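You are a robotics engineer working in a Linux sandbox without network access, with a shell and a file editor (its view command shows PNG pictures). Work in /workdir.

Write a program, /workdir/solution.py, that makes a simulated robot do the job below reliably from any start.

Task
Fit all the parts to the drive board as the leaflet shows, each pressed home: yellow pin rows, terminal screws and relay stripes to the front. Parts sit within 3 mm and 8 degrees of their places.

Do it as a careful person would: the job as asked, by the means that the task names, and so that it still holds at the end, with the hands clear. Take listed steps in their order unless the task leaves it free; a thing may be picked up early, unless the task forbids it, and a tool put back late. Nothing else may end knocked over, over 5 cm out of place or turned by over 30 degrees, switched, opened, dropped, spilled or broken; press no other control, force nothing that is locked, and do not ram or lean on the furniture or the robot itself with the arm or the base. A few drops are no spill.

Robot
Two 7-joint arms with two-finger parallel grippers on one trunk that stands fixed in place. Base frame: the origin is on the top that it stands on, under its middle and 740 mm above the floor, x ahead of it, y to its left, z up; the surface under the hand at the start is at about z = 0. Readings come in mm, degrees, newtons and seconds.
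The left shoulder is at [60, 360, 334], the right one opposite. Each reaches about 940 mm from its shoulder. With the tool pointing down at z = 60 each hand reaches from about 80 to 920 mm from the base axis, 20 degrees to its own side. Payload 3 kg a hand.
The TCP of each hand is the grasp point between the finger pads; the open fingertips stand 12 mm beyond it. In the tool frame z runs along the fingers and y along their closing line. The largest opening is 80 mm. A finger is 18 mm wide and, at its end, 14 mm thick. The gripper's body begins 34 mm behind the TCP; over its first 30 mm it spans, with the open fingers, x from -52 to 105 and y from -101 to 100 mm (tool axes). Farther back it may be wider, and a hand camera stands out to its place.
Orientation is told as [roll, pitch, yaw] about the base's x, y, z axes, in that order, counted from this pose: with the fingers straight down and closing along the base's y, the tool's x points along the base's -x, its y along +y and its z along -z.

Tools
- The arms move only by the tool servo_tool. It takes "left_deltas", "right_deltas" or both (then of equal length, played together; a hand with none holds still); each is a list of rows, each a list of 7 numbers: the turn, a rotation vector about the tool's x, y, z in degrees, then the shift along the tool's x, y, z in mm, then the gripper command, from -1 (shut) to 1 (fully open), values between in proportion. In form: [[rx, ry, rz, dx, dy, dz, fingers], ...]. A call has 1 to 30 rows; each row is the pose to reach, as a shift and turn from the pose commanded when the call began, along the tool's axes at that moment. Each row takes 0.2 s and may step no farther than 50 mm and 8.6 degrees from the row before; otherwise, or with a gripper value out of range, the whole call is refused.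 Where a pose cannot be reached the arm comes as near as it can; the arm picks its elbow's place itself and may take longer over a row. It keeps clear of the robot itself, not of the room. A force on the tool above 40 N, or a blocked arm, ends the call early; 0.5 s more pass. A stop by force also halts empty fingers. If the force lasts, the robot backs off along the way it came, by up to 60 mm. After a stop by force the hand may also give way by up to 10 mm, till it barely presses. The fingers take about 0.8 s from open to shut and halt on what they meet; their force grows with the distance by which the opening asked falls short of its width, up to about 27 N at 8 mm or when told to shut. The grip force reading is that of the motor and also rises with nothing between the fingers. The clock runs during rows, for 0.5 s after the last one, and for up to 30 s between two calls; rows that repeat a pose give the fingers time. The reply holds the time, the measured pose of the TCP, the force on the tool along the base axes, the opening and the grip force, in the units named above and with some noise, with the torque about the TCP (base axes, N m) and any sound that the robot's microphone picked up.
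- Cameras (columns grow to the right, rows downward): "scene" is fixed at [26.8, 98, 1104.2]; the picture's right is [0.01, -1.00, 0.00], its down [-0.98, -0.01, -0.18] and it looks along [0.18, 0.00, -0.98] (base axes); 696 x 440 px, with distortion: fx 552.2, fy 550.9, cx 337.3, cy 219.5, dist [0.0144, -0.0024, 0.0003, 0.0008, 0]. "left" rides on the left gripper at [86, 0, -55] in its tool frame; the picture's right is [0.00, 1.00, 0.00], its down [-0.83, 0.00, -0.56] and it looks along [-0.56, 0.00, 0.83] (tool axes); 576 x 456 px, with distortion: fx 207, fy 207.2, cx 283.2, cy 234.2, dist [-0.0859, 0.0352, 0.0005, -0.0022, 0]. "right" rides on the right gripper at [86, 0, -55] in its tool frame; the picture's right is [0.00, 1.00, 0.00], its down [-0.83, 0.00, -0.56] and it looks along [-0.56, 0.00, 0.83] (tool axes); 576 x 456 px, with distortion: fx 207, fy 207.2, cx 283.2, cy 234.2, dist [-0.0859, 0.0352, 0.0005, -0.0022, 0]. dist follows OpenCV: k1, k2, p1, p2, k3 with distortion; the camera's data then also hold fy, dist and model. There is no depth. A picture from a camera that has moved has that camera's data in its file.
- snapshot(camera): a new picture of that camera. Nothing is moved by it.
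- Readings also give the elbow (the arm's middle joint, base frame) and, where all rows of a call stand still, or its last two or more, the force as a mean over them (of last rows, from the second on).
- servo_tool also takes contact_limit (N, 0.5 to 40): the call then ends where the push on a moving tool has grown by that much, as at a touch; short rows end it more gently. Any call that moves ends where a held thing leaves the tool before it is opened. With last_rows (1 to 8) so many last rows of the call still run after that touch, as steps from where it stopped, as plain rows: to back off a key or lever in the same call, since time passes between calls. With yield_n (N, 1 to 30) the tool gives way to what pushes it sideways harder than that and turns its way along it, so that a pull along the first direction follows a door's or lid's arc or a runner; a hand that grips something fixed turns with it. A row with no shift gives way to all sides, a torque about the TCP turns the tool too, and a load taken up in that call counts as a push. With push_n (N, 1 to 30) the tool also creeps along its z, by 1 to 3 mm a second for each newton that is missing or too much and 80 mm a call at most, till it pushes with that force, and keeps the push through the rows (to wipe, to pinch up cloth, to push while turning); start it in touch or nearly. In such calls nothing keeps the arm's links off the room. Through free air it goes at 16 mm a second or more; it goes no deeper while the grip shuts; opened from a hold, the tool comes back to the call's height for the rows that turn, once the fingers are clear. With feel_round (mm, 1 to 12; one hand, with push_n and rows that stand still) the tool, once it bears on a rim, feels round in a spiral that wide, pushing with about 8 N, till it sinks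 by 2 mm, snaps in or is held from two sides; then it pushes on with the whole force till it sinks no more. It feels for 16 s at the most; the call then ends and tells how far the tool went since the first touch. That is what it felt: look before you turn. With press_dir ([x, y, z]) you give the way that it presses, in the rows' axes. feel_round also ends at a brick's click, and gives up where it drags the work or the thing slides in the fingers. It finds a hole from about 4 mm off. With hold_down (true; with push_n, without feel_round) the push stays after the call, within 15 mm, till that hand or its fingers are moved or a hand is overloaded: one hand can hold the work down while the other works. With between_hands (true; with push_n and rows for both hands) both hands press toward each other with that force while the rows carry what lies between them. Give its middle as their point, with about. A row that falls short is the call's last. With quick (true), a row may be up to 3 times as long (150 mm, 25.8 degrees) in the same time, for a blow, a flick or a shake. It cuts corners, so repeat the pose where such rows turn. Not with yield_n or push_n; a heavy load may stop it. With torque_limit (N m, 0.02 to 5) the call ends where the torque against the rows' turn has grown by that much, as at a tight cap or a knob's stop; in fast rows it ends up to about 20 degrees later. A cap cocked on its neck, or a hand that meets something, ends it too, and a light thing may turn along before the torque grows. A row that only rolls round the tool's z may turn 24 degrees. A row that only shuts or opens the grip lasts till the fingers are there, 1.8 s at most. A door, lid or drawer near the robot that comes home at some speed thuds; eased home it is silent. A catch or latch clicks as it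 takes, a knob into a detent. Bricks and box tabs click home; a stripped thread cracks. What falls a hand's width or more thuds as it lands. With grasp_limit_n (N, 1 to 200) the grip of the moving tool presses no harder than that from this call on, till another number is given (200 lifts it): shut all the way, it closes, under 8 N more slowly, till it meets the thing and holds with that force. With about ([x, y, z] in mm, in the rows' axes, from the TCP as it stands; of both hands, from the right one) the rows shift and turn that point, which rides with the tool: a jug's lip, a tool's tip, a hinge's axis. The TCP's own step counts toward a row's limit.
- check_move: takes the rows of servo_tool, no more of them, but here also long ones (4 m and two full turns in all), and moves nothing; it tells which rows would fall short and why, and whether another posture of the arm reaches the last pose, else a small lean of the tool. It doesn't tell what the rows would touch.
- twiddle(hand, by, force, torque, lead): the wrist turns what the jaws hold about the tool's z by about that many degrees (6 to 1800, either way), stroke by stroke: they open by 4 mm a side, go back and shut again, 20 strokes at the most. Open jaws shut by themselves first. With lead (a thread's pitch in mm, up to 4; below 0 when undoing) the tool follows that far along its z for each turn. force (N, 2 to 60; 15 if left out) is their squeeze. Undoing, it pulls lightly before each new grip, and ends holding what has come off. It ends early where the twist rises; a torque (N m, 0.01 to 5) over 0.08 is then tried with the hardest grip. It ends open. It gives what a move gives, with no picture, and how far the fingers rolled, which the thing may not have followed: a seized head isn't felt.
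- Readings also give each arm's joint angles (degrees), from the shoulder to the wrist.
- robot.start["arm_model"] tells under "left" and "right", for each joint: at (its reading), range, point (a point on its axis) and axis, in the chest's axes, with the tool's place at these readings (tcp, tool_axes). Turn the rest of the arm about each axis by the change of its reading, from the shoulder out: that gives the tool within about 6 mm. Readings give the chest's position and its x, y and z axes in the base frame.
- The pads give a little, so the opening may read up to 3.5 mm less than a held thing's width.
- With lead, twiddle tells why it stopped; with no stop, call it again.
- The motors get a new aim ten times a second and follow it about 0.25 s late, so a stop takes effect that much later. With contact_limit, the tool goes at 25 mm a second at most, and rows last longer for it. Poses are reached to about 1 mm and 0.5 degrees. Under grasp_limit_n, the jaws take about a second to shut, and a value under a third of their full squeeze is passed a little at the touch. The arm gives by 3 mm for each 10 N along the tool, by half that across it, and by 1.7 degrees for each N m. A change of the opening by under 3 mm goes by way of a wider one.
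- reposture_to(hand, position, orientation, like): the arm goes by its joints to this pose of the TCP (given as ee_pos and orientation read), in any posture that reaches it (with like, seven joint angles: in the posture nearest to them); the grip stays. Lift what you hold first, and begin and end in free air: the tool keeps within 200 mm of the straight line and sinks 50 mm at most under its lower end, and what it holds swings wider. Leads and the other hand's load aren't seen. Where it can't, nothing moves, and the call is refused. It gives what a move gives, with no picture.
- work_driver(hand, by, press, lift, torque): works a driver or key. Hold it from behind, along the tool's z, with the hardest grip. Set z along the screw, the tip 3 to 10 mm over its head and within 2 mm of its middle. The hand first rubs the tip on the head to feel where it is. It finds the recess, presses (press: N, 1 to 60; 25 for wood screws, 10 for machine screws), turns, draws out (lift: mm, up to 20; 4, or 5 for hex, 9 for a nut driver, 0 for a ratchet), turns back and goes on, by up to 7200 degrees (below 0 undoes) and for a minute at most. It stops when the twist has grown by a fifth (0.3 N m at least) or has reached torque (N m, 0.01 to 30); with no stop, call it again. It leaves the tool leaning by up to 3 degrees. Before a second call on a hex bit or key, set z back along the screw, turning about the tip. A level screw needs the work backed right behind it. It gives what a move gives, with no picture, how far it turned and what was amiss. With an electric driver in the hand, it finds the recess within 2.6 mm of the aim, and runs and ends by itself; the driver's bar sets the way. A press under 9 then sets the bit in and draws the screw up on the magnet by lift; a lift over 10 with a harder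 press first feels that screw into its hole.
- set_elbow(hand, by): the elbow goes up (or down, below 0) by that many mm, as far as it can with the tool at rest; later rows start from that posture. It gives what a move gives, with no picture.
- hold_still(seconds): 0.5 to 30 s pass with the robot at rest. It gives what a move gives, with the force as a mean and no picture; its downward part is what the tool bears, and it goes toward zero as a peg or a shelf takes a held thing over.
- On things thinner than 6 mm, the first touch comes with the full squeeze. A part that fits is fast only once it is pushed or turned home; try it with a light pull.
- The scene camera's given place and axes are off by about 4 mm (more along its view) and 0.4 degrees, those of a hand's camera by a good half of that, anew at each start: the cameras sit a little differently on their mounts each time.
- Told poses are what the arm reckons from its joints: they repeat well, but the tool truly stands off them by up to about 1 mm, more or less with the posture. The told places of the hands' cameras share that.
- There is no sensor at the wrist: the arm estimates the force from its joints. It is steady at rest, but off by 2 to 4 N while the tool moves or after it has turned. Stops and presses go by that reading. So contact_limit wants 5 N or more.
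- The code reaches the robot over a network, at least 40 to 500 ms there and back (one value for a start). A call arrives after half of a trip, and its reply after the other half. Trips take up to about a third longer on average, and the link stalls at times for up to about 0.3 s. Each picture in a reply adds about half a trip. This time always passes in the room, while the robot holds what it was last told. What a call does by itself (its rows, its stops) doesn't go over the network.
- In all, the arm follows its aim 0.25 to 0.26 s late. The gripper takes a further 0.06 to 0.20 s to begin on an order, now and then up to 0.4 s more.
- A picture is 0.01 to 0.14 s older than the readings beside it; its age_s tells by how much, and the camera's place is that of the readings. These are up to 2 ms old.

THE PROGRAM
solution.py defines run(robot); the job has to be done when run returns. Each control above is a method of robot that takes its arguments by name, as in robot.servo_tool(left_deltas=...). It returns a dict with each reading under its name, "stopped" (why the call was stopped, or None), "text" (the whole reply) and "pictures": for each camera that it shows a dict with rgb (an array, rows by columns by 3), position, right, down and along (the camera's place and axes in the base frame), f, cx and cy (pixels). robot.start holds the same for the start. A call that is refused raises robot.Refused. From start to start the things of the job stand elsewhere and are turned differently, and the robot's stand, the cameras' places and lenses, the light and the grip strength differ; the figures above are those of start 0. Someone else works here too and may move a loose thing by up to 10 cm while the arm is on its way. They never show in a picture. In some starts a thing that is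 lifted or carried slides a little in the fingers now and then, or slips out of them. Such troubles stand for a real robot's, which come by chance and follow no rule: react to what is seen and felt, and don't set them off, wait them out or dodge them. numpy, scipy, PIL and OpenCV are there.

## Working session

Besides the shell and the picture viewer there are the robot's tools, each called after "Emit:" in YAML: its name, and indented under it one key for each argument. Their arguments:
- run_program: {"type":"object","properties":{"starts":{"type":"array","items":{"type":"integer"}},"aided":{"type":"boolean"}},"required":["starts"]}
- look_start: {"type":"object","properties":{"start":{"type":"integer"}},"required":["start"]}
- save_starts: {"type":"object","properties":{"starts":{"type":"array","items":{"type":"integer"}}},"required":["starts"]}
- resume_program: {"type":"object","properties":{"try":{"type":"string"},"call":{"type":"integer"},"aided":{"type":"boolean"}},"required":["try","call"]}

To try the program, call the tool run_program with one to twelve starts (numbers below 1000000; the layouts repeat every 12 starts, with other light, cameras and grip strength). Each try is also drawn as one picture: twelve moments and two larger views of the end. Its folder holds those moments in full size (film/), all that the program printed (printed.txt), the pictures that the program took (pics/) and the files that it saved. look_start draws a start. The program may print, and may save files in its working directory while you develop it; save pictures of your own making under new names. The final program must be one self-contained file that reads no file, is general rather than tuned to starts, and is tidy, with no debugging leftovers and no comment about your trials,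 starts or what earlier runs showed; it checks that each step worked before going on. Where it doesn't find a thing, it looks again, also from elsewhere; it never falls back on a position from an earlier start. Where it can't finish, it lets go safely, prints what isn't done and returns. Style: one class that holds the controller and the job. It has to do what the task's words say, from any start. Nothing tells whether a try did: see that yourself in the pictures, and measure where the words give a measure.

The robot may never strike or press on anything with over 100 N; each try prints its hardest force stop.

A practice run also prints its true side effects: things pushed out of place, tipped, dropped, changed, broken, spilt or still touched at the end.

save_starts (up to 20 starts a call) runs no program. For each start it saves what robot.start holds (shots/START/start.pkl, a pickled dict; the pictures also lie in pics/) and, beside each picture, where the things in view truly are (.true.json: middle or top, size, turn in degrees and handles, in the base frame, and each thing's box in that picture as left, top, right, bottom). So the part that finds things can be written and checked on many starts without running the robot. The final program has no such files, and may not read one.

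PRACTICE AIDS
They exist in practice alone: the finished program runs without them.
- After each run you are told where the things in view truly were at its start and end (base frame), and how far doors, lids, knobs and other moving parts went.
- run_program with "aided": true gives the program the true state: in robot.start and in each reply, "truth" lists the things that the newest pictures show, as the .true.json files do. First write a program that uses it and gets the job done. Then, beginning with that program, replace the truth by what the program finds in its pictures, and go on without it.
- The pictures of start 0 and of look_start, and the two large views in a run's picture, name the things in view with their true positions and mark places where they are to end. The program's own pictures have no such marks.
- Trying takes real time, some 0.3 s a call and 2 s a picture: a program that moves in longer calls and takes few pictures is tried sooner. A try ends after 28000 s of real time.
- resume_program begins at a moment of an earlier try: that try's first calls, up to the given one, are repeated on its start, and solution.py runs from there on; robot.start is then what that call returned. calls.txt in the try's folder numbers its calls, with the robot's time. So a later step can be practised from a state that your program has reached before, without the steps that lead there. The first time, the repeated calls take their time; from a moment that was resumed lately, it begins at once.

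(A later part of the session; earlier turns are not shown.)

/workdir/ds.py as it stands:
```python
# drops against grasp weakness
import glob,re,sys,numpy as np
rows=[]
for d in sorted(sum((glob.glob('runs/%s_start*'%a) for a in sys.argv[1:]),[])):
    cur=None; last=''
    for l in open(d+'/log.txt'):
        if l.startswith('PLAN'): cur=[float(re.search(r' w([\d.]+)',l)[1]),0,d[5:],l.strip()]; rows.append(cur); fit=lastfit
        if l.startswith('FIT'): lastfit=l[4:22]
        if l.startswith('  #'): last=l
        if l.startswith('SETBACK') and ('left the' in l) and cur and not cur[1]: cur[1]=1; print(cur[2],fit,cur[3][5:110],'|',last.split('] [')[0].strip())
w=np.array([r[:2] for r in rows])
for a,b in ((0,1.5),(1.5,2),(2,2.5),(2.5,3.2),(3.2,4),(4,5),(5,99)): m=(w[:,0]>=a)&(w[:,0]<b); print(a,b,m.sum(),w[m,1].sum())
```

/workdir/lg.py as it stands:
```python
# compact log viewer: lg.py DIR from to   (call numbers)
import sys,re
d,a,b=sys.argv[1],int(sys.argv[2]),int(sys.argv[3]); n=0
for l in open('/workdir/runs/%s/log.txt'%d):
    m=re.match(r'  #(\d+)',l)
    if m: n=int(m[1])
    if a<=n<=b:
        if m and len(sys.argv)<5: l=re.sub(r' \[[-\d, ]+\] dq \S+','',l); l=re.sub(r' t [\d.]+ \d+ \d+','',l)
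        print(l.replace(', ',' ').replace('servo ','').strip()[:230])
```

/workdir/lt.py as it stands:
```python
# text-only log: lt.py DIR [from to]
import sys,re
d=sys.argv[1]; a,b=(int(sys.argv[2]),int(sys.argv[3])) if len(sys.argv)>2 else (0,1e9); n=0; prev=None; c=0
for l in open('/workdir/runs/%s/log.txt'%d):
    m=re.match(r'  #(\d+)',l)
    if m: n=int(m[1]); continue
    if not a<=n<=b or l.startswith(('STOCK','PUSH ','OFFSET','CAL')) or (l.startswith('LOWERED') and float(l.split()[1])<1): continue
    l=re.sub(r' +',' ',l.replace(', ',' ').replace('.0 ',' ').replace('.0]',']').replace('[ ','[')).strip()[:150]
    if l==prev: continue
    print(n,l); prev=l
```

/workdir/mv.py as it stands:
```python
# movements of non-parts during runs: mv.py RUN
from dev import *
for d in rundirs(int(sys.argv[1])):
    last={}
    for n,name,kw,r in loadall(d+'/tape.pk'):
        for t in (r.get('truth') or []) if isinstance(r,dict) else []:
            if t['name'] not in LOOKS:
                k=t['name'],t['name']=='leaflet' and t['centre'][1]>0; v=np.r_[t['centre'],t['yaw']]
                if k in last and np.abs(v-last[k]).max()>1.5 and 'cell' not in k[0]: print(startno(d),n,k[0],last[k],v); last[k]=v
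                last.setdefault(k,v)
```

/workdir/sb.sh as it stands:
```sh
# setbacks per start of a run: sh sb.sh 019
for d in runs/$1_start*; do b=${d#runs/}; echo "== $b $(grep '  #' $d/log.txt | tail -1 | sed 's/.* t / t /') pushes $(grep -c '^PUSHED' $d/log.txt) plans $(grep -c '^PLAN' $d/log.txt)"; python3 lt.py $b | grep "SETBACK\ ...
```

```bash
cd /workdir && sh sb.sh 026 14; python3 mv.py 026; python3 ds.py 026 | cut -c1-220; cat runs/026_start*/printed.txt
```

```text
== 026_start157  t 2053.3 2626 347  pushes 25 plans 23
1 90 no camera can get a view
1 345 the right arm stopped: stopped (right hand): the held thing left the tool
== 026_start159  t 1835.9 2420 385  pushes 15 plans 19
1 88 no camera can get a view
1 248 the left arm stopped: the held thing left the tool
1 776 the black relay is not where it was seen
== 026_start160  t 3624.9 4201 932  pushes 23 plans 26
1 152 no camera can get a view
1 152 the right arm finds no way there
1 152 no camera can get a view
1 288 the left arm stopped: stopped (left hand): the held thing left the tool
1 810 NUDGE DRAG red blade fuse [160.2 161.1 2.5] right [126.1 143.3 2.5] tw-25 t12
3 1265 the black relay is not where it was seen
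1 1330 no camera can get a view
1 1351 the right arm finds no way there
1 1351 no camera can get a view
1 1384 the black relay is not where it was seen
1 1388 no camera can get a view
1 1438 the black relay is not where it was seen
1 1440 no camera can get a view
2 1457 the black relay is not where it was seen
== 026_start161  t 3116.8 5303 2333  pushes 16 plans 22
1 107 no camera can get a view
1 197 NUDGE purple gyro module [132.2 468.4 5.2] left [84.9 -84.9 0. ] c27.1 o73 t-27
1 221 the purple gyro module is not where it was seen
1 225 no camera can get a view
2 247 the left arm finds no way there
1 275 the left arm stopped: left hand out of reach approached as far as the arm can
1 282 no camera can get a view
1 305 the left arm stopped: left hand out of reach approached as far as the arm can
2 322 there is no way to take up the purple gyro module
1 356 no camera can get a view
2 370 there is no way to take up the purple gyro module
1 383 UNFILLED purple gyro module
1 399 there is no way to take up the purple gyro module
1 413 no camera can get a view
== 026_start162  t 2826.3 3533 856  pushes 15 plans 25
1 118 no camera can get a view
1 212 the white radio module has moved
1 221 the white radio module is not where it was seen
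1 488 the red driver module is not where it was seen
1 495 no camera can get a view
1 543 no red driver module is to be seen
1 543 UNFILLED red driver module
1 549 no camera can get a view
1 612 the red driver module is not where it was seen
1 620 no camera can get a view
1 667 no red driver module is to be seen
1 667 UNFILLED red driver module
1 679 no camera can get a view
1 831 NUDGE yellow blade fuse [410.4 336.3 5.9] left [10.4 -38.6 0. ] c8.9 o44 t-20
== 026_start164  t 2274.0 2988 576  pushes 15 plans 20
1 103 no camera can get a view
1 436 there is no way to take up the red driver module
1 442 NUDGE red driver module [382.3 743.3 0. ] left [-120. 0. 0.] c44.3 o79 t-34
1 479 the red driver module has moved
1 497 there is no way to take up the red driver module
1 501 no camera can get a view
1 511 there is no way to take up the red driver module
1 519 NUDGE red driver module [283. 743.8 -1.3] left [-40. 0. 0.] c42.7 o79 t-43
2 552 there is no way to take up the red driver module
1 565 no camera can get a view
1 632 UNFILLED red driver module
== 026_start166  t 2263.3 2609 374  pushes 15 plans 20
1 101 no camera can get a view
1 149 the white radio module is not where it was seen
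1 158 no camera can get a view
== 026_start167  t 2168.5 2740 430  pushes 15 plans 21
1 94 no camera can get a view
1 152 the left arm finds no way there
1 211 NUDGE purple gyro module [138.8 477.9 5.6] left [20. -34.6 0. ] c23.7 o20 t-28
1 238 the left arm finds no way there
1 255 the left arm stopped: left hand out of reach approached as far as the arm can
1 609 NUDGE DRAG blue blade fuse [453.6 170.7 1.9] right [458. 192.4 1.9] tw39 t24
026_start157 purple gyro module right x c4.8 w2.3 width 21.0 G [ 0.   1.2 19. ] [5 0.0 s15]>[5 0.5 s12] SOCKET | #345 repos r 0 [329.6, 307.4, 110.1
026_start159 blue processor mod left x c15.2 w3.9 width 45.6 G [-0.3  7.5 21.1] [18 0.7 s162]>[-15 1.6 s151] SOCKET | #248 servo l 28 [321.0, 369.1, 86.6
026_start160 purple gyro module left x c10.9 w2.3 width 21.0 G [ 0.   1.2 19. ] [-5 0.0 s132]>[-5 0.5 s156] SOCKET | #288 repos l 0 [277.8, 605.9, 116.1
0 1.5 56 0.0
1.5 2 36 0.0
2 2.5 22 2.0
2.5 3.2 21 0.0
3.2 4 26 1.0
4 5 13 0.0
5 99 2 0.0
```

View /workdir/runs/026_start160/film.png

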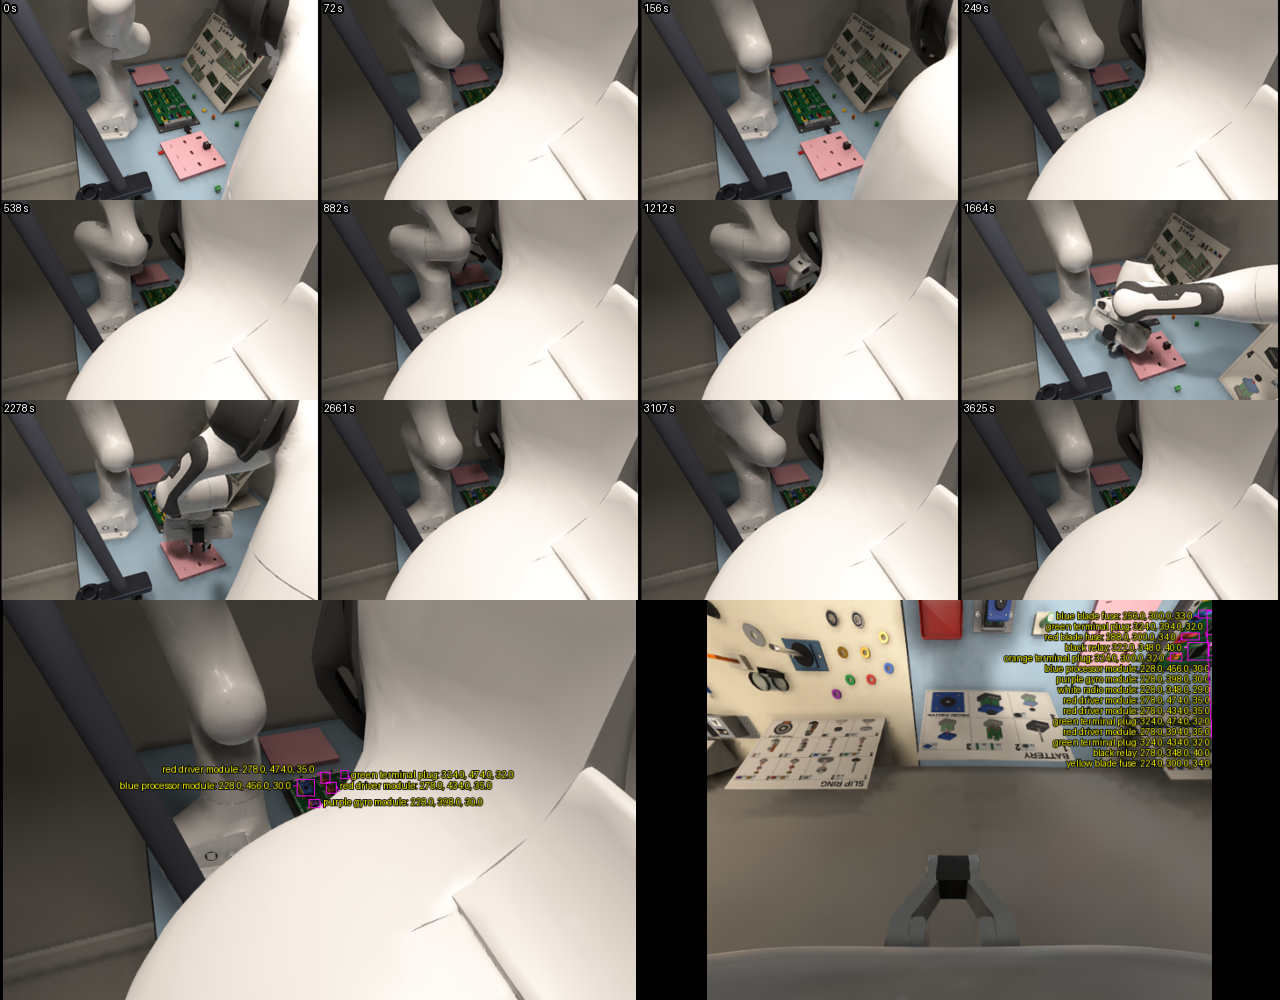

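```bash
cd /workdir && python3 lt.py 026_start161 180 700 | grep -v "^[0-9]* \(AGAIN\|LOWERED\|OFFSET\|PUSH\)" | cut -c1-200 | head -70
```

```text
181 FIT white radio module e1.2 c1.7 r0.62 a0 rest [277.5 198.4 30.9] [-89.8 0. ] TRUE [278 198 31] -90 1
181 FILLED white radio module
181 FILL purple gyro module -8 -42
197 FIT purple gyro module e2.2 c0.9 r0.74 a0 rest [132.2 468.4 5.2] [76.4 0. ] TRUE [132 468 5] 77 0
197 NUDGE purple gyro module [132.2 468.4 5.2] left [84.9 -84.9 0. ] c27.1 o73 t-27
221 FIT purple gyro module e0.1 c-0.4 r-2.86 a19 [209.7 389.4 -10.7] [-13.5 111.6] TRUE [146 436 5] 63 0
221 SETBACK the purple gyro module is not where it was seen
225 SETBACK no camera can get a view
247 FIT purple gyro module e2 c0.9 r0.74 a0 rest [145.7 436.4 5.2] [62.1 0. ] TRUE [146 436 5] 63 0
247 PLAN left y c20.9 w3.4 width 17.8 G [-2.4 0. 20.9] [55 4.5 s85]>[55 4 s17] skew-30 @[152 200 0] t0
247 SETBACK the left arm finds no way there
253 FIT purple gyro module e2 c0.9 r0.73 a0 rest [145.8 436.4 5.4] [62. 0.] TRUE [146 436 5] 63 0
253 PLAN left y c25.9 w3 width 17.8 G [-3.3 0. 20.3] [55 4.7 s234]>[55 3.6 s32] skew-30 @[152 200 0] t0
253 SETBACK the left arm finds no way there
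268 FIT purple gyro module e2.1 c0.8 r0.74 a0 rest [145.8 436.4 5.1] [61.8 0. ] TRUE [146 436 5] 63 0
268 PLAN left x c25.1 w4.8 width 21 G [-0. -2.7 20.8] [55 4.9 s124]>[55 3.2 s12] skew45 @[224 -16 14] t0
275 SETBACK the left arm stopped: left hand out of reach approached as far as the arm can
282 SETBACK no camera can get a view
297 FIT purple gyro module e2.1 c0.9 r0.74 a0 rest [145.9 436.2 5.4] [62.1 0. ] TRUE [146 436 5] 63 0
297 PLAN left x c30.4 w4.2 width 21 G [-0. -1.9 20.2] [55 5.1 s274]>[20 0.2 s27] skew45 @[586 507 5] t35
305 SETBACK the left arm stopped: left hand out of reach approached as far as the arm can
322 FIT purple gyro module e1.9 c0.9 r0.73 a0 rest [145.7 436.3 5.2] [62.1 0. ] TRUE [146 436 5] 63 0
322 SETBACK there is no way to take up the purple gyro module
342 FIT purple gyro module e1.8 c1 r0.76 a0 rest [145.9 436.3 5.3] [61.3 0. ] TRUE [146 436 5] 63 0
342 SETBACK there is no way to take up the purple gyro module
356 SETBACK no camera can get a view
370 FIT purple gyro module e1.9 c0.9 r0.75 a0 rest [145.7 436.3 5.1] [62.4 0. ] TRUE [146 436 5] 63 0
370 SETBACK there is no way to take up the purple gyro module
383 FIT purple gyro module e1.7 c0.9 r0.73 a0 rest [145.6 436.5 5. ] [62.1 0. ] TRUE [146 436 5] 63 0
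383 SETBACK there is no way to take up the purple gyro module
383 UNFILLED purple gyro module
383 FILL purple gyro module -8 -42
399 FIT purple gyro module e1.9 c0.9 r0.72 a0 rest [145.8 436.6 5.5] [62.1 0. ] TRUE [146 436 5] 63 0
399 SETBACK there is no way to take up the purple gyro module
413 SETBACK no camera can get a view
452 SETBACK no purple gyro module is to be seen
452 UNFILLED purple gyro module
452 FILL purple gyro module -8 -42
484 SETBACK no camera can get a view
501 FIT purple gyro module e1.9 c0.8 r0.73 a0 rest [145.8 436.1 5.5] [62.2 0. ] TRUE [146 436 5] 63 0
501 SETBACK there is no way to take up the purple gyro module
512 FIT purple gyro module e1.9 c0.9 r0.73 a0 rest [145.9 436.4 5.4] [62.1 0. ] TRUE [146 436 5] 63 0
512 SETBACK there is no way to take up the purple gyro module
521 FIT purple gyro module e2 c0.8 r0.73 a0 rest [145.7 436.2 5. ] [61.8 0. ] TRUE [146 436 5] 63 0
521 SETBACK there is no way to take up the purple gyro module
535 SETBACK no camera can get a view
541 FIT purple gyro module e1.7 c1.4 r0.77 a0 rest [145.7 436.9 4.7] [62.1 0. ] TRUE [146 436 5] 63 0
541 SETBACK there is no way to take up the purple gyro module
558 FIT purple gyro module e1.6 c1 r0.75 a0 rest [145.9 436.3 4.9] [62.3 0. ] TRUE [146 436 5] 63 0
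558 SETBACK there is no way to take up the purple gyro module
567 FIT purple gyro module e1.9 c0.9 r0.75 a0 rest [145.7 436.3 5. ] [62.3 0. ] TRUE [146 436 5] 63 0
567 SETBACK there is no way to take up the purple gyro module
583 SETBACK no camera can get a view
594 FIT purple gyro module e2.1 c0.9 r0.74 a0 rest [145.7 436.2 5.1] [62.4 0. ] TRUE [146 436 5] 63 0
594 NUDGE purple gyro module [145.7 436.2 5.1] left [28.3 -28.3 0. ] c24.5 o79 t-45
627 FIT purple gyro module e1.9 c0.9 r0.76 a0 rest [165.4 417. 5.1] [50.4 0. ] TRUE [166 417 5] 51 0
627 PLAN left y c15.5 w4.3 width 17.8 G [9.2 0. 21.7] [55 3.8 s67]>[55 4.8 s16] SOCKET
674 FIT purple gyro module e1.4 c1.1 r0.65 a0 [277.6 247.6 31.4] [-90.8 12.2] TRUE [278 248 31] -90 13
674 PLAN right y c2.2 w1.7 width 17.8 G [-0.2 0. 19.1] [7 0.1 s15]>[-5 0.4 s18] SOCKET
```

```bash
cd /workdir && python3 lt.py 026_start164 425 760 | grep -v "^[0-9]* \(LOWERED\|OFFSET\|PUSH\)" | cut -c1-200 | head -60
```

```text
436 FIT red driver module e1 c1 r0.67 a1 [382.7 745.2 -2.6] [178.7 176.6] TRUE [382 742 -2] -180 170
436 SETBACK there is no way to take up the red driver module
442 FIT red driver module e1.1 c1.1 r0.78 a0 [382.3 743.3 0. ] [-178.8 176.5] TRUE [382 742 -2] -180 170
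442 NUDGE red driver module [382.3 743.3 0. ] left [-120. 0. 0.] c44.3 o79 t-34
472 FIT red driver module e1.1 c0.4 r0.77 a0 [286.4 739.3 6.5] [177.9 170.7] TRUE [282 742 -2] -180 170
472 PLAN left x c35.4 w6.4 width 20.6 G [-0. -19.5 4.2] [-26 5.4 s55]>[40 1 s11] @[276 110 25] t105
479 AGAIN d [-0.8 2.5 0.6] r [-0.5 0.1 -1.1] e0.1 c-1.2 [283.9 740.4 6.5] [179.1 170.7] TRUE [282 742 -2] -180 170
479 SETBACK the red driver module has moved
497 FIT red driver module e1 c0.8 r0.63 a0 [282.9 744.6 -1.2] [-179.5 175.8] TRUE [282 742 -2] -180 170
497 SETBACK there is no way to take up the red driver module
501 SETBACK no camera can get a view
507 FIT red driver module e1.6 c1 r0.71 a0 [282.5 742.7 -2.4] [-179.7 162.3] TRUE [282 742 -2] -180 170
511 FIT red driver module e1.5 c0.8 r0.73 a0 [282.5 742.4 -2.2] [179.1 158.9] TRUE [282 742 -2] -180 170
511 SETBACK there is no way to take up the red driver module
519 FIT red driver module e1.1 c0.8 r0.54 a0 [283. 743.8 -1.3] [179.1 179.3] TRUE [282 742 -2] -180 170
519 NUDGE red driver module [283. 743.8 -1.3] left [-40. 0. 0.] c42.7 o79 t-43
543 FIT red driver module e0.7 c0.7 r0.98 a2 [256.3 745. -1.5] [178.1 167. ] TRUE [256 742 -2] -180 170
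552 FIT red driver module e1.4 c1 r0.76 a0 [256.5 743.2 -1.9] [-179.7 164.4] TRUE [256 742 -2] -180 170
552 SETBACK there is no way to take up the red driver module
558 FIT red driver module e1.3 c0.8 r0.59 a0 [256.6 742.5 -1.9] [-178.9 165.2] TRUE [256 742 -2] -180 170
558 SETBACK there is no way to take up the red driver module
565 SETBACK no camera can get a view
571 FIT red driver module e1.8 c0.9 r0.75 a1 [256.5 742.7 -3.4] [-179.1 160.8] TRUE [256 742 -2] -180 170
575 FIT red driver module e1.4 c0.8 r0.67 a0 [258. 742. 0.5] [-180. 170.9] TRUE [256 742 -2] -180 170
575 PLAN left x c33.2 w7.2 width 18.5 G [-0. -13.1 -9.3] [56 3.4 s115]>[-10 0.3 s98] @[261 119 25] t105
582 AGAIN d [0.5 -0.9 0.7] r [-1.7 -0.1 1.1] e1.6 c1.2 [257.1 742.9 0.5] [178. 170.9] TRUE [256 742 -2] -180 170
586 AGAIN held d [-0.3 0.1 -0.3] r [-0. -3.5 0. ] e0.9 c1 [257.5 741.7 31. ] [-179.9 167.5] TRUE [257 741 29] 178 173
597 AGAIN held d [0.1 0.1 0.1] r [-0.1 1.9 0.1] e2.7 c1 [270.8 120.2 52.2] [-82.1 106.6] TRUE [273 121 52] -84 106
610 FIT red driver module e1.4 c0.7 r0.54 a0 [271.2 120.5 21.1] [-84.4 105.2] TRUE [272 121 22] -85 105
610 PLAN left x c13.6 w2.6 width 20.6 G [-0. -11.2 11.9] [45 1.2 s11]>[-40 1.5 s24] @[270 117 17] t20
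616 AGAIN d [-0.3 0.2 -0.3] r [-0.4 0. 0.4] e1.6 c0.6 [271.6 120.7 21.1] [-85. 105.2] TRUE [272 121 22] -85 105
621 AGAIN held d [-0.4 0.1 -0.6] r [-0.1 0.6 0. ] e1.8 c0.5 [271.1 121.2 49.5] [-84.4 105.8] TRUE [272 122 51] -85 105
627 AGAIN held d [-0.5 0.2 -0.7] r [-0.1 -1.1 0. ] e1.6 c0.3 [273. 121.5 57.9] [-27.9 18.8] TRUE [273 121 58] -27 19
632 UNFILLED red driver module
632 FILL red driver module -4 8
642 FIT red driver module e1.6 c0.8 r0.43 a0 rest [269.6 119.7 25.8] [-27. 0.] TRUE [269 120 26] -27 0
642 PLAN right y c3.9 w1.8 width 9 G [5. 0. 24.3] [0 0 s13]>[0 0.1 s16] SOCKET
650 AGAIN d [-0.4 -0.1 -0. ] r [0. 0. -0.2] e0.8 c0.3 [269.3 119.9 25.8] [-26.8 0. ] TRUE [269 120 26] -27 0
654 AGAIN held d [-0.3 0. -0.4] r [0. 1.4 -0. ] e1.2 c0.7 [269.2 119.9 56.3] [-26.9 1.4] TRUE [269 120 56] -27 0
656 AGAIN held d [0.2 0. 0.3] r [-0. 0.5 0. ] e0.5 c0.7 [327.7 344.6 64.4] [-89.8 0.5] TRUE [328 345 64] -90 0
676 FIT red driver module e1.2 c0.8 r0.24 a0 rest [327.7 344.2 34.6] [-89.4 0. ] TRUE [328 344 35] -90 1
676 FILLED red driver module
676 FILL yellow blade fuse 90 -46
686 FIT yellow blade fuse e1.7 c1.4 r0.00 a0 rest [132.1 -41. 1.9] [49.7 86.3] TRUE [133 -41 2] 50 87
686 PLAN right x c15 w2.1 width 18.5 G [0. 10.9 13.3] [-1 0.3 s62]>[-1 0.2 s13] @[280 125 16] t86
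694 AGAIN d [0.2 -0.1 -0. ] r [0. -0. 0.] e1.2 c1.4 [132.3 -41.1 1.9] [49.7 86.3] TRUE [133 -41 2] 50 87
699 AGAIN held d [-0. 0. -0.] r [0. -0.1 -0. ] e2.4 c1.2 [132.4 -41.4 31. ] [49.8 86.4] TRUE [133 -41 31] 50 87
706 AGAIN held d [-0.1 0. -0.1] r [-0. -1.7 0. ] e2.1 c1.6 [272.1 120.4 46.7] [-54.2 88.1] TRUE [273 121 47] -54 87
716 FIT yellow blade fuse e2.1 c1.6 r0.00 a0 rest [273. 120.5 16.7] [-54.9 86.3] TRUE [273 120 17] -54 87
716 PLAN left x c7.9 w3.4 width 18.5 G [0. 12.2 19.8] [51 1.6 s33]>[-35 1.5 s23] SOCKET
721 AGAIN d [0.1 1.5 0.1] r [0.2 0. -0.1] e2.1 c0.7 [274. 119.3 16.7] [-54.7 86.3] TRUE [273 120 17] -54 87
726 AGAIN held d [0.8 0.1 1.1] r [0. 1. -0.] e1.3 c0.1 [274.5 121.2 45.8] [-54.9 87.2] TRUE [274 121 46] -54 87
729 AGAIN held d [0.9 -0.3 1.2] r [0. 2.4 -0. ] e1.2 c1.3 [273.4 250.4 61.4] [-90. 2.1] TRUE [274 251 62] -90 1
759 FIT yellow blade fuse e2.6 c1.2 r0.00 a0 rest [273.4 250.3 33. ] [-91.2 0. ] TRUE [274 250 33] -90 0
759 FILLED yellow blade fuse
759 FILL blue blade fuse 90 -14
```

```bash
cd /workdir && python3 lg.py 026_start161 197 212 | cut -c1-260; echo ...; python3 lg.py 026_start161 266 276 | cut -c1-300; echo ...; python3 lg.py 026_start161 297 306 | cut -c1-300;  echo ...; python3 lg.py 026_start161 594 612 | cut -c1-300
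```

```text
#197 l 2 [146.7 552.1 31.2] [10.1 -7.4 110.4] F [0.1 0.2 -0.5] w 0.0 16.5
FIT purple gyro module e2.2 c0.9 r0.74 a0 rest [132.2 468.4   5.2] [76.4  0. ] TRUE [132.0 468.0 5.0] 77.0 0
NUDGE purple gyro module [132.2 468.4   5.2] left [ 84.9 -84.9   0. ] c27.1 o73 t-27
#199 l 4 [206.6 518.1 89.7] [10.0 -7.8 110.4] F [0.8 -0.6 -1.2] w 73.5 0.0
#200 repos l 0 [399.8 505.0 150.1] [-14.3 -17.6 74.6] F [1.5 -0.2 -0.4] w 73.5 0.0
#201 repos l 0 [163.4 496.1 83.2] [-18.3 -19.8 -145.2] F [1.8 -1.4 0.0] w 73.5 0.0
#202 l 3 [106.1 528.8 61.0] [-18.1 -19.8 -145.2] F [1.6 -1.6 0.0] w 73.5 0.1
#203 l 11 [106.3 528.9 31.2] [-18.3 -19.8 -145.2] F [-0.8 1.4 0.9] w 73.5 0.0
LOWERED 0.1
#204 l 28 [185.6 449.7 31.3] [-18.3 -19.8 -145.2] F [0.2 -0.7 -0.9] w 73.5 0.1
#205 l 2 [190.6 443.9 31.3] [-18.3 -19.7 -145.2] F [0.5 -0.2 -0.6] w 73.5 0.0
#206 l 1 [189.9 445.6 31.3] [-18.3 -19.8 -145.2] F [-0.6 0.1 0.2] w 73.5 0.1
#207 l 4 [189.2 444.9 61.2] [-18.3 -19.7 -145.2] F [-0.2 1.0 0.3] w 73.5 0.1
#208 l 5 [193.8 469.8 87.1] [-7.2 -11.0 -157.7] F [0.0 0.6 -0.1] w 73.5 0.0
#209 repos l 0 [521.7 436.0 264.4] [-38.2 38.3 128.2] F [0.2 1.4 -0.2] w 73.5 0.1
#210 repos l 0 [584.1 330.9 373.6] [-55.9 27.0 85.6] F [-2.0 2.3 0.1] w 73.5 0.1
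#211 repos l 0 [574.1 209.3 466.7] [-57.2 7.6 54.3] F [-1.9 2.2 -0.7] w 73.5 0.0
#212 repos l 0 [539.5 186.0 592.9] [-37.2 -8.5 11.8] F [-0.3 1.5 0.1] w 73.5 0.1
...
#266 repos l 0 [432.4 520.5 121.0] [-20.7 -13.4 67.7] F [-0.1 1.8 0.5] w 0.0 16.8
#267 repos l 0 [196.9 499.3 88.3] [17.2 -6.9 78.9] F [-0.3 0.9 0.7] w 0.0 16.5
#268 l 2 [196.5 498.9 37.9] [17.6 -6.6 78.9] F [-1.8 1.1 0.0] w 0.0 16.5
FIT purple gyro module e2.1 c0.8 r0.74 a0 rest [145.8 436.4   5.1] [61.8  0. ] TRUE [146.0 436.0 5.0] 63.0 0
PLAN left x c25.1 w4.8 width 21.0 G [-0.  -2.7 20.8] [55 4.9 s124]>[55 3.2 s12] skew45 @[224 -16  14] t0
#270 l 3 [196.5 499.0 98.0] [17.5 -6.9 78.7] F [-1.1 1.9 1.3] w 38.1 0.0
#271 repos l 0 [400.9 501.2 84.0] [-21.2 -5.3 58.3] F [-1.1 2.1 0.0] w 38.1 0.1
#272 repos l 0 [419.9 381.6 126.6] [-34.4 18.5 24.3] F [-2.1 2.1 0.8] w 38.1 0.0
#273 repos l 0 [303.1 411.1 92.3] [-20.4 37.1 16.7] F [-1.9 2.1 1.3] w 38.1 0.1
#274 repos l 0 [187.9 460.4 88.7] [-0.1 54.7 16.9] F [-2.8 2.0 -0.2] w 38.1 0.0
#275 l 2 [152.8 439.5 55.5] [0.0 54.9 16.9] F [-2.9 1.8 0.1] w 38.1 0.0
SETBACK the left arm stopped: left hand out of reach approached as far as the arm can
#276 l 8 [260.3 493.7 104.6] [5.0 24.4 -16.3] F [-3.2 2.0 0.8] w 0.0 15.9
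...
#297 l 2 [192.8 510.8 37.7] [13.6 -15.6 87.8] F [-0.8 1.1 1.4] w 0.0 16.4
FIT purple gyro module e2.1 c0.9 r0.74 a0 rest [145.9 436.2   5.4] [62.1  0. ] TRUE [146.0 436.0 5.0] 63.0 0
PLAN left x c30.4 w4.2 width 21.0 G [-0.  -1.9 20.2] [55 5.1 s274]>[20 0.2 s27] skew45 @[586 507   5] t35
#299 l 2 [179.2 533.6 91.3] [13.6 -15.5 87.5] F [-0.1 0.6 0.6] w 38.1 0.0
#300 repos l 0 [528.0 491.0 187.1] [-34.9 -7.0 57.7] F [0.2 1.3 0.7] w 38.1 0.1
#301 repos l 0 [597.5 423.1 369.1] [-33.8 -11.4 20.1] F [-1.8 2.8 1.3] w 38.1 0.1
#302 repos l 0 [513.6 472.8 518.2] [-2.5 -1.6 4.7] F [-1.4 1.7 0.9] w 38.1 0.0
#303 repos l 0 [270.7 451.1 127.5] [4.1 44.2 12.1] F [-2.4 3.2 -0.2] w 38.1 0.1
#304 repos l 0 [187.3 460.0 88.2] [-0.4 55.2 16.8] F [-2.6 2.1 0.4] w 38.1 0.0
#305 l 2 [153.5 440.4 56.1] [-0.3 55.2 16.8] F [-3.0 1.7 1.1] w 38.1 0.0
SETBACK the left arm stopped: left hand out of reach approached as far as the arm can
#306 l 2 [192.1 440.1 88.0] [-0.3 55.0 16.8] F [-4.0 2.4 0.5] w 0.0 15.7
...
#594 l 3 [179.6 508.5 42.6] [18.9 -11.7 84.9] F [-0.9 0.2 0.3] w 0.0 16.2
FIT purple gyro module e2.1 c0.9 r0.74 a0 rest [145.7 436.2   5.1] [62.4  0. ] TRUE [146.0 436.0 5.0] 63.0 0
NUDGE purple gyro module [145.7 436.2   5.1] left [ 28.3 -28.3   0. ] c24.5 o79 t-45
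#596 l 3 [178.8 508.5 102.0] [18.9 -11.8 84.6] F [-1.1 0.6 0.1] w 78.7 0.1
#597 repos l 0 [369.8 467.4 118.0] [-8.2 -18.6 24.2] F [-1.5 1.3 0.4] w 78.7 0.0
#598 repos l 0 [418.4 287.9 189.0] [-12.6 -36.8 -44.0] F [-0.5 2.3 1.1] w 78.7 0.1
#599 repos l 0 [429.2 236.4 278.2] [-23.7 -39.8 -58.5] F [-2.5 2.9 -0.9] w 78.7 0.1
#600 repos l 0 [396.8 273.0 336.8] [-32.3 -29.3 -70.5] F [-2.0 1.7 -0.3] w 78.7 0.0
#601 repos l 0 [360.6 322.7 181.0] [-44.2 -36.5 -70.4] F [-2.5 3.0 1.1] w 78.7 0.1
#602 repos l 0 [308.7 426.7 118.6] [-32.3 -36.1 -79.9] F [-2.9 2.5 1.0] w 78.7 0.0
#603 repos l 0 [161.6 446.2 130.1] [-26.0 -38.3 -110.9] F [-3.7 4.4 -0.2] w 78.7 0.1
#604 l 4 [95.2 485.0 66.4] [-26.2 -38.3 -111.0] F [-2.5 2.9 0.0] w 78.7 0.0
#605 l 11 [95.1 483.9 36.7] [-26.2 -38.1 -111.1] F [-0.3 0.5 0.8] w 78.7 0.1
#606 l 1 [95.1 483.7 36.7] [-26.2 -38.1 -111.1] F [-0.5 0.6 0.8] w 78.7 0.1
LOWERED 0.3
#607 l 11 [123.7 455.9 36.3] [-26.2 -38.1 -111.1] F [-0.2 -0.3 -0.6] w 78.7 0.1
#608 l 1 [122.0 457.6 36.3] [-26.2 -38.1 -111.1] F [-0.8 -0.5 -0.2] w 78.7 0.1
#609 l 4 [122.0 456.9 65.7] [-26.1 -38.0 -111.1] F [-0.3 -0.2 -0.8] w 78.7 0.0
#610 l 3 [168.1 457.1 105.4] [-26.5 -38.1 -111.0] F [0.2 -1.0 -1.5] w 0.0 14.3
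#611 repos l 0 [222.5 350.7 121.0] [-26.2 -37.9 -111.1] F [0.0 1.5 -2.6] w 0.0 15.1
#612 l 2 [202.9 362.2 75.9] [-26.2 -38.3 -110.9] F [0.2 0.0 -0.4] w 0.0 14.6
```

```bash
cd /workdir && cat src/g_grasps.py
```

```text
# ---------------------------------------------------------------- ways to hold a part

HOVER = 30.  # how far over its place a part is taken up or brought in
WEAK = 5.  # the weakness of a grasp that holds a part by a corner or by its pins
FINGER_CORNERS = np.array([(-9, 0, FINGER_END, 1), (9, 0, FINGER_END, 1)], np.float32)
HAND_CORNERS = np.array([pose @ (*corner * half, 1) for pose, half in zip(*HAND_BODY) for corner in CORNERS], np.float32)


@functools.lru_cache(2)
def grasps_of(name):
    """Poses of the tool in a part's frame that hold it, with the width and the weakness of each.

    Those that are turned alike share a number, their way. The lever is how far the hold is off the part's axis.
    """
    model, found = model_of(name), []
    for side in (shift(model.middle) @ pose for pose in (turn(Z, 90), np.eye(4), turn(X, 90))):
        low, high = (bound(carry(inverse(side), model.corners), 1) for bound in (np.min, np.max))
        cells = plane(turn(X, 90), model.radius, model.radius, .8).reshape(-1, 3)
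        over = ((cells[:, None] >= low - .1) & (cells[:, None] < high + .1))[..., ::2].all(-1)
        cells, over = cells[over.any(1)].astype(np.float32), over[over.any(1)]
        faces = np.where(over, np.array([high[:, 1], -low[:, 1]], np.float32)[:, None], -99).max(-1)[:, None]
        for angle in range(0, 360, 5):
            across, _, along = carry(turn(Y, -angle), cells).astype(np.float32).T
            places = plane(shift(0, 0, along.min() + 2) @ turn(X, 90), np.abs(across).max() + 7, 12, 1.)[:, ::2]
            places = places.reshape(-1, 3).astype(np.float32)
            within = np.minimum(9 - np.abs(across - places[:, :1]), FINGER_END - along + places[:, 2:])
            reach = np.where(within > -1.5, faces, -99).max(-1)
            touch = np.clip(within / 2 + .25, 0, 1) * ((faces > reach[..., None] - 1).all(0) & (along > places[:, 2:] - 6))
            firm = touch.sum(1) > 4
            places, reach, touch = places[firm], reach[:, firm], touch[firm]
            places[:, 1] = (reach[0] - reach[1]) / 2
            lever = np.linalg.norm(carry(side, touch @ cells / touch.sum(1)[:, None])[:, :2], axis=1)
            for flip in (0, 180):
                poses = np.tile(turn(Z, flip), (len(places), 1, 1))
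                poses[:, :3, 3] = places
                found.append(dict(poses=side @ turn(Y, angle) @ poses, width=reach.sum(0), lever=lever,
                                  weakness=15 / np.sqrt(touch.sum(1)), way=np.full(len(places), len(found))))
    return Record(**{key: np.concatenate([some[key] for some in found]).astype(np.float32) for key in found[0]})


@functools.cache
def landings_of(name):
    """Ways to set a part down: the direction that is up when it is let go, and the one when it has come to rest."""
    model = model_of(name)
    corners = model.corners.reshape(-1, 3) - model.centre

    def settled(up):
        for _ in range(60):
            ups = unit(up + .03 * SIGHTS)
            up = ups[(ups @ corners.T).min(1).argmax()]
        return (model.rests @ up).argmax()

    landings = [(up, up) for index, up in enumerate(model.rests)
                if all(settled(unit(up + .1 * way)) == index for way in (X, Y, Z, -X, -Y, -Z))]
    for axis in (X, Y, -X, -Y):
        ups = [turn(axis, angle)[2, :3] for angle in range(0, 140, 5)]
        ends = [settled(up) for up in ups]
        landings += [(ups[k - 2], model.rests[ends[k - 2]]) for k in range(4, len(ups))
                     if ends[k - 4] == ends[k - 1] != ends[k]]
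    return sorted(landings, key=lambda landing: -landing[0][2] - 2 * landing[1][2])


def site_of(model, pose, obstacles, in_socket=False, skew=0):
    """A place of a part, with the cost of each grasp there as far as it is known.

    With a skew, the grasps are turned about the upright by that angle and take the part by its corners.
    """
    grasps, corners = grasps_of(model.name), carry(pose, model.corners.reshape(-1, 3))
    pose = about(carry(pose, model.centre), turn(Z, skew)) @ pose
    ups = np.einsum('i,nij->nj', pose[2].astype(np.float32), grasps.poses)
    usable = (ups[:, 2] < -.33) & ((FINGER_CORNERS @ ups.T).min(0) > corners[:, 2].min() - 1)
    usable[usable] = (HAND_CORNERS @ ups[usable].T).min(0) > 0
    costs = (np.arccos(np.clip(-ups[:, 2], -1, 1)) / .8) ** 2 + grasps.lever / (4 if in_socket else 30) + abs(skew) / 30
    return Record(pose=pose, corners=corners, obstacles=within_reach(obstacles, pose[:3, 3], 230), grasps=grasps,
                  costs=np.where(usable, costs, np.inf).astype(np.float16), openings=np.zeros(len(costs), np.float16),
                  in_socket=in_socket, skew=skew, strains={})


def finger_gap(tools, openings, obstacles):
    """For N poses of the tool, each with its own opening, the gap between the fingers and some boxes."""
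    poses, halves = finger_boxes(0)
    poses = np.tile(poses, (len(tools), 1, 1, 1))
    poses[..., 1, 3] += np.sign(poses[..., 1, 3]) * openings[:, None] / 2
    return box_gap(tools[:, None] @ poses, halves, obstacles, 3)


def check_room(site, index):
    """Adds the want of room to the costs of some grasps at a site, and chooses how far the fingers open."""
    tools = site.pose @ site.grasps.poses[index]
    near, raised = within_reach(site.obstacles, site.pose[:3, 3], 110), shift(0, 0, 3) @ tools

    def cost(gap, least, ample, weight):
        return np.where(gap < least, np.inf, weight * np.maximum(1 - gap / ample, 0) ** 2)

    spans = 2 * np.abs(site.corners @ tools[:, :3, 1].T - dot(tools[:, :3, 1], tools[:, :3, 3])).max(0)
    openings = spans + np.array([(7, 5) if site.in_socket else (11, 7, 4)]).T
    open_costs = [cost(finger_gap(raised, opening, near), .6, 3, 4) + .5 * k ** 2 for k, opening in enumerate(openings)]
    site.openings[index] = np.choose(np.argmin(open_costs, 0), openings)
    body = tool_gap(tools, HAND_BODY, site.obstacles, 12)
    site.costs[index] += (np.min(open_costs, 0) + cost(body, .3, 12, 3) + cost(body, .3, 2.5, 6)
                          + cost(finger_gap(tools, site.grasps.width[index] - 3 * site.in_socket, near), .1, 3, .5))


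def approach(site, index):
    """The tool's pose over a site and at it."""
    tool = site.pose @ site.grasps.poses[index]
    tool[:3, :3] = Rotation.from_matrix(tool[:3, :3]).as_matrix()
    return shift(HOVER * unit(Z - tool[:3, 1] * tool[2, 1])) @ tool, tool


def tools_at(point, angles):
    """N poses of the tool at a point, from their yaw, pitch and roll."""
    tools = np.tile(shift(point), (len(angles), 1, 1))
    tools[:, :3, :3] = Rotation.from_euler('ZYX', angles, degrees=True).as_matrix()
    return tools @ DOWN


def strokes_for(thing, push, obstacles, angles, random):
    """Ways to push a part along with one fingertip: the cost, the tool's first pose and the opening, the best first.

    The search starts from some angles of the tool.
    """
    model, way, obstacles = thing.model, unit(push), within_reach(obstacles, thing.middle, 230)
    frame = shift(carry(thing.pose, model.centre)) @ leaning(X, way)
    cells = plane(frame @ shift(-40, 0, 0) @ turn(Y, 90), model.radius, model.radius, 1.).reshape(-1, 3)
    cells = cells[np.isfinite(ray_reach(cells, way + 0 * cells, placed(thing.pose, model.blocks)))]

    def rated(trials, stages):
        """A trial is a row of the tool's angles, the fingertip's place, and the opening, signed for the finger."""
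        tools, tips, openings = tools_at(0, trials[:, :3]), carry(frame, trials[:, 3:6]), np.abs(trials[:, 6])
        axes, sideways = tools[:, :3, :3], np.copysign(openings / 2 + 7, trials[:, 6])
        tools[:, :3, 3] = tips - axes[..., 2] * FINGER_END - axes[..., 1] * sideways[:, None]
        met = np.less(*ray_spans((cells - tips[:, None]) @ axes, (way @ axes)[:, None], (-8, -6, -20), (8, 6, -1)))
        aside = np.linalg.norm(met @ carry(inverse(frame), cells)[:, 1:], axis=1) / (met.sum(1) + 1e-9)
        slightness, askew = 15 / np.sqrt(met.sum(1) + 1) + aside / 2, 1 - np.abs(way @ axes)[:, :2].max(1)
        track = [shift(share * push) @ tools for share in np.linspace(0, 1, stages)]
        fingers = np.min([finger_gap(stage, openings, obstacles) for stage in track], 0)
        body = np.min([tool_gap(stage, HAND_BODY, obstacles, 12) for stage in track], 0)
        faults = np.maximum((.6 - fingers, 1.5 - body, 2.5 - finger_gap(tools, openings, thing.boxes), 40 * (askew - .3),
                             (1 - met.sum(1) / 2) * np.linalg.norm(trials[:, 4:6], axis=1) / 4), 0).sum(0)
        costs = np.where(faults < .1, slightness + 30 * askew + 3 * (1 - body / 12) ** 2, np.inf)
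        return faults + np.maximum(slightness, 4) / 20, costs, tools, openings

    low, high = np.array([(-999, -55, -40, -model.radius - 14, -12, -10, -79), (999, 55, 40, -10, 12, 10, 79)])
    best = np.c_[random.choice(angles, 120), random.uniform(low, high, (120, 7))[:, 3:]]
    for spread in np.geomspace(3, .3, 30):
        steps = random.normal(size=(len(best), 8, 7)) * spread * (3, 2, 2, 1, 1, 1, 8) * np.linspace(0, 1, 8)[:, None]
        trials = np.clip(best[:, None] + steps, low, high)
        best = trials[range(len(best)), rated(trials.reshape(-1, 7), 1)[0].reshape(len(best), -1).argmin(1)]
    return sorted((stroke for stroke in zip(*rated(best, 8)[1:]) if stroke[0] < np.inf), key=lambda stroke: stroke[0])


def fall_along(model, track, obstacles):
    """How far the ground falls under a part that slides through some poses; endless where something is in the way."""
    gaps = tool_gap(shift(0, 0, 2) @ track, model.blocks, obstacles)
    levels = ground_under(track[:, :3, :3] @ model.middle + track[:, :3, 3], obstacles)
    return np.ptp(levels.clip(0)) if gaps.min() > min(gaps[0], 0) - .5 else np.inf


def drags_for(thing, obstacles, random):
    """Ways of the shut fingertips that come down on a part and draw it over level ground, if it rests there.

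    They may lean, but not on a tall part, which would tip over.
    """
    model, centre = thing.model, carry(thing.pose, thing.model.centre)
    blocks, heights = placed(thing.pose, model.blocks), carry(thing.pose, model.corners)[..., 2]
    resting = (model.rests @ thing.pose[2, :3]).max() > .99 and abs(heights.min() - ground_under(centre, obstacles)) < 2
    lean, lifts = 25 * (np.ptp(heights) < 15), np.array([shift(0, 0, lift) for lift in np.arange(25, 0, -.3)])
    trials = random.uniform((0, -lean, 0, 10, -100), (360, lean, 360, 120, 100), (2000 * resting, 5))
    for yaw, pitch, heading, length, twist in trials:
        tool = tools_at(centre, [(yaw, pitch, 0)])[0]
        tools = lifts @ tool @ shift(np.clip(60 * tool[2, 0], -8, 8), 0, -FINGER_END)
        start = tools[(tool_gap(tools, finger_boxes(0), blocks, 1) <= 0).argmax()]
        end = shift(length * turn(Z, heading)[:3, 0]) @ about(centre, turn(Z, twist)) @ start
        track = np.array([start, *between([start, end], 5., 8.)])
        if (tool_gap(track, HAND_BODY, obstacles, 5).min() > 4 and tool_gap(track, finger_boxes(0), obstacles, 2).min() > 1
                and fall_along(model, track @ inverse(start) @ thing.pose, obstacles) < 1):
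            yield [shift(0, 0, HOVER) @ start, start, end, shift(0, 0, HOVER) @ end]
```

```bash
cd /workdir && cat c.py; grep -n "#275 \|#305 " runs/026_start161/log.txt | cut -c1-700; grep -n "#255 " runs/026_start167/log.txt | cut -c1-700; grep -h "out of reach" runs/02[256]*/log.txt | grep "  #" | cut -c1-420; grep -n "def own_gap" -B32 -A28 src/a_geometry.py
```

```text
from pl import *
for n in sys.argv[2:]:
    j,t,s=load(sys.argv[1],int(n)); t0=time.time()
    m=j.plan(t,s); h=j.hold_cost(t.model,t.pose,j.obstacles(t),47); print(n,t.middle,'hold %.1f'%h,m and desc(m),'%.0fs'%(time.time()-t0),flush=True)
    if not m or m.start.grasps.weakness[m.index]>WEAK:
        for l in (40,70,120): print([(round(float(c),1),p[:2].round().tolist()) for c,p in j.pushes_for(t,l,h-2)])
        k=j.plan_shove(t,h-2); print('   ',k and (k.push,k.cost),'%.0fs'%(time.time()-t0))
254:  #275 servo l 2 [152.8, 439.5, 55.5] [0.0, 54.9, 16.9] [-17, 11, -10, 167, -9, 56, -3] dq 1.0 F [-2.9, 1.8, 0.1] w 38.1 0.0  t 640.7 1464 560 
287:  #305 servo l 2 [153.5, 440.4, 56.1] [-0.3, 55.2, 16.8] [-18, 12, -9, 167, -9, 57, -3] dq 2.0 F [-3.0, 1.7, 1.1] w 38.1 0.0  t 730.5 1674 661 
233:  #255 servo l 2 [155.8, 425.2, 70.7] [-21.5, -37.9, -110.6] [75, 58, -77, 171, 62, 84, -200] dq 2.0 F [-0.5, 2.2, 1.9] w 0.0 31.7  t 558.4 835 180 
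302-
303-@functools.cache
304-def finger_boxes(opening):
305-    """The boxes of both fingers in the tool's frame."""
306-    sides = [turn(Z, angle) @ shift(0, opening / 2, 0) for angle in (0, 180)]
307-    return joined(*[boxes_of([(-9, 9, 0, 14, -8, FINGER_END)], side) for side in sides],
308-                  *[boxes_of([(-9.5, 9.5, -11, 0, -46, -4)], side @ shift(0, 14, FINGER_END) @ turn(X, 19))
309-                    for side in sides])
310-
311-
312-def tool_gap(tools, boxes, fixed, cap=20.):
313-    """For N poses of the tool, the least gap between boxes that ride on it and fixed ones."""
314-    return box_gap(tools[:, None] @ boxes[0], boxes[1], fixed, cap)
315-
316-
317-def hand_boxes(opening):
318-    return joined(HAND_BODY, finger_boxes(opening))
319-
320-
321-def hand_to_spheres(tools, boxes, centres, radii):
322-    """For N poses of the tool, the least gap between boxes that ride on it and spheres."""
323-    in_tool = (centres - tools[:, None, :3, 3]) @ tools[:, :3, :3]
324-    return sphere_gaps(in_tool, radii, boxes).min((1, 2))
325-
326-
327-def spheres_gap(centres, radii, other_centres, other_radii):
328-    """For N places of some spheres, the least gap to other spheres."""
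329-    squares = (dot(centres, centres)[..., None] + dot(other_centres, other_centres)[..., None, :]
330-               - 2 * centres @ other_centres.swapaxes(-1, -2))
331-    return (np.sqrt(np.abs(squares)) - radii[:, None] - other_radii).min((-1, -2))
332-
333-
334:def own_gap(tools, centres):
335-    """For N postures, the least gap between the hand or wrist and the same arm's lower links."""
336-    number = np.arange(len(SPHERE_LINK)) - np.argmax(SPHERE_LINK == 4)
337-    lower, wrist = SPHERE_LINK <= 1, number >= 3
338-    near = lower | ((number >= 0) & (number < 4))
339-    return np.minimum(spheres_gap(centres[:, lower], SPHERE_RADIUS[lower], centres[:, wrist], SPHERE_RADIUS[wrist] - 5),
340-                      hand_to_spheres(tools, HAND_BODY, centres[:, near], SPHERE_RADIUS[near]))
341-
342-
343-def strain(joints, ease):
344-    """How awkward N postures are, given the room that each has."""
345-    twist = np.maximum(np.abs(joints[:, [0, 2, 4]]) - (90, 60, 70), 0).sum(1)
346-    return np.maximum(20 - ease, 0) ** 2 / 3 + np.linalg.norm(joints * (.2, .1, .4, 0, .3, 0, 0), axis=1) + twist
```

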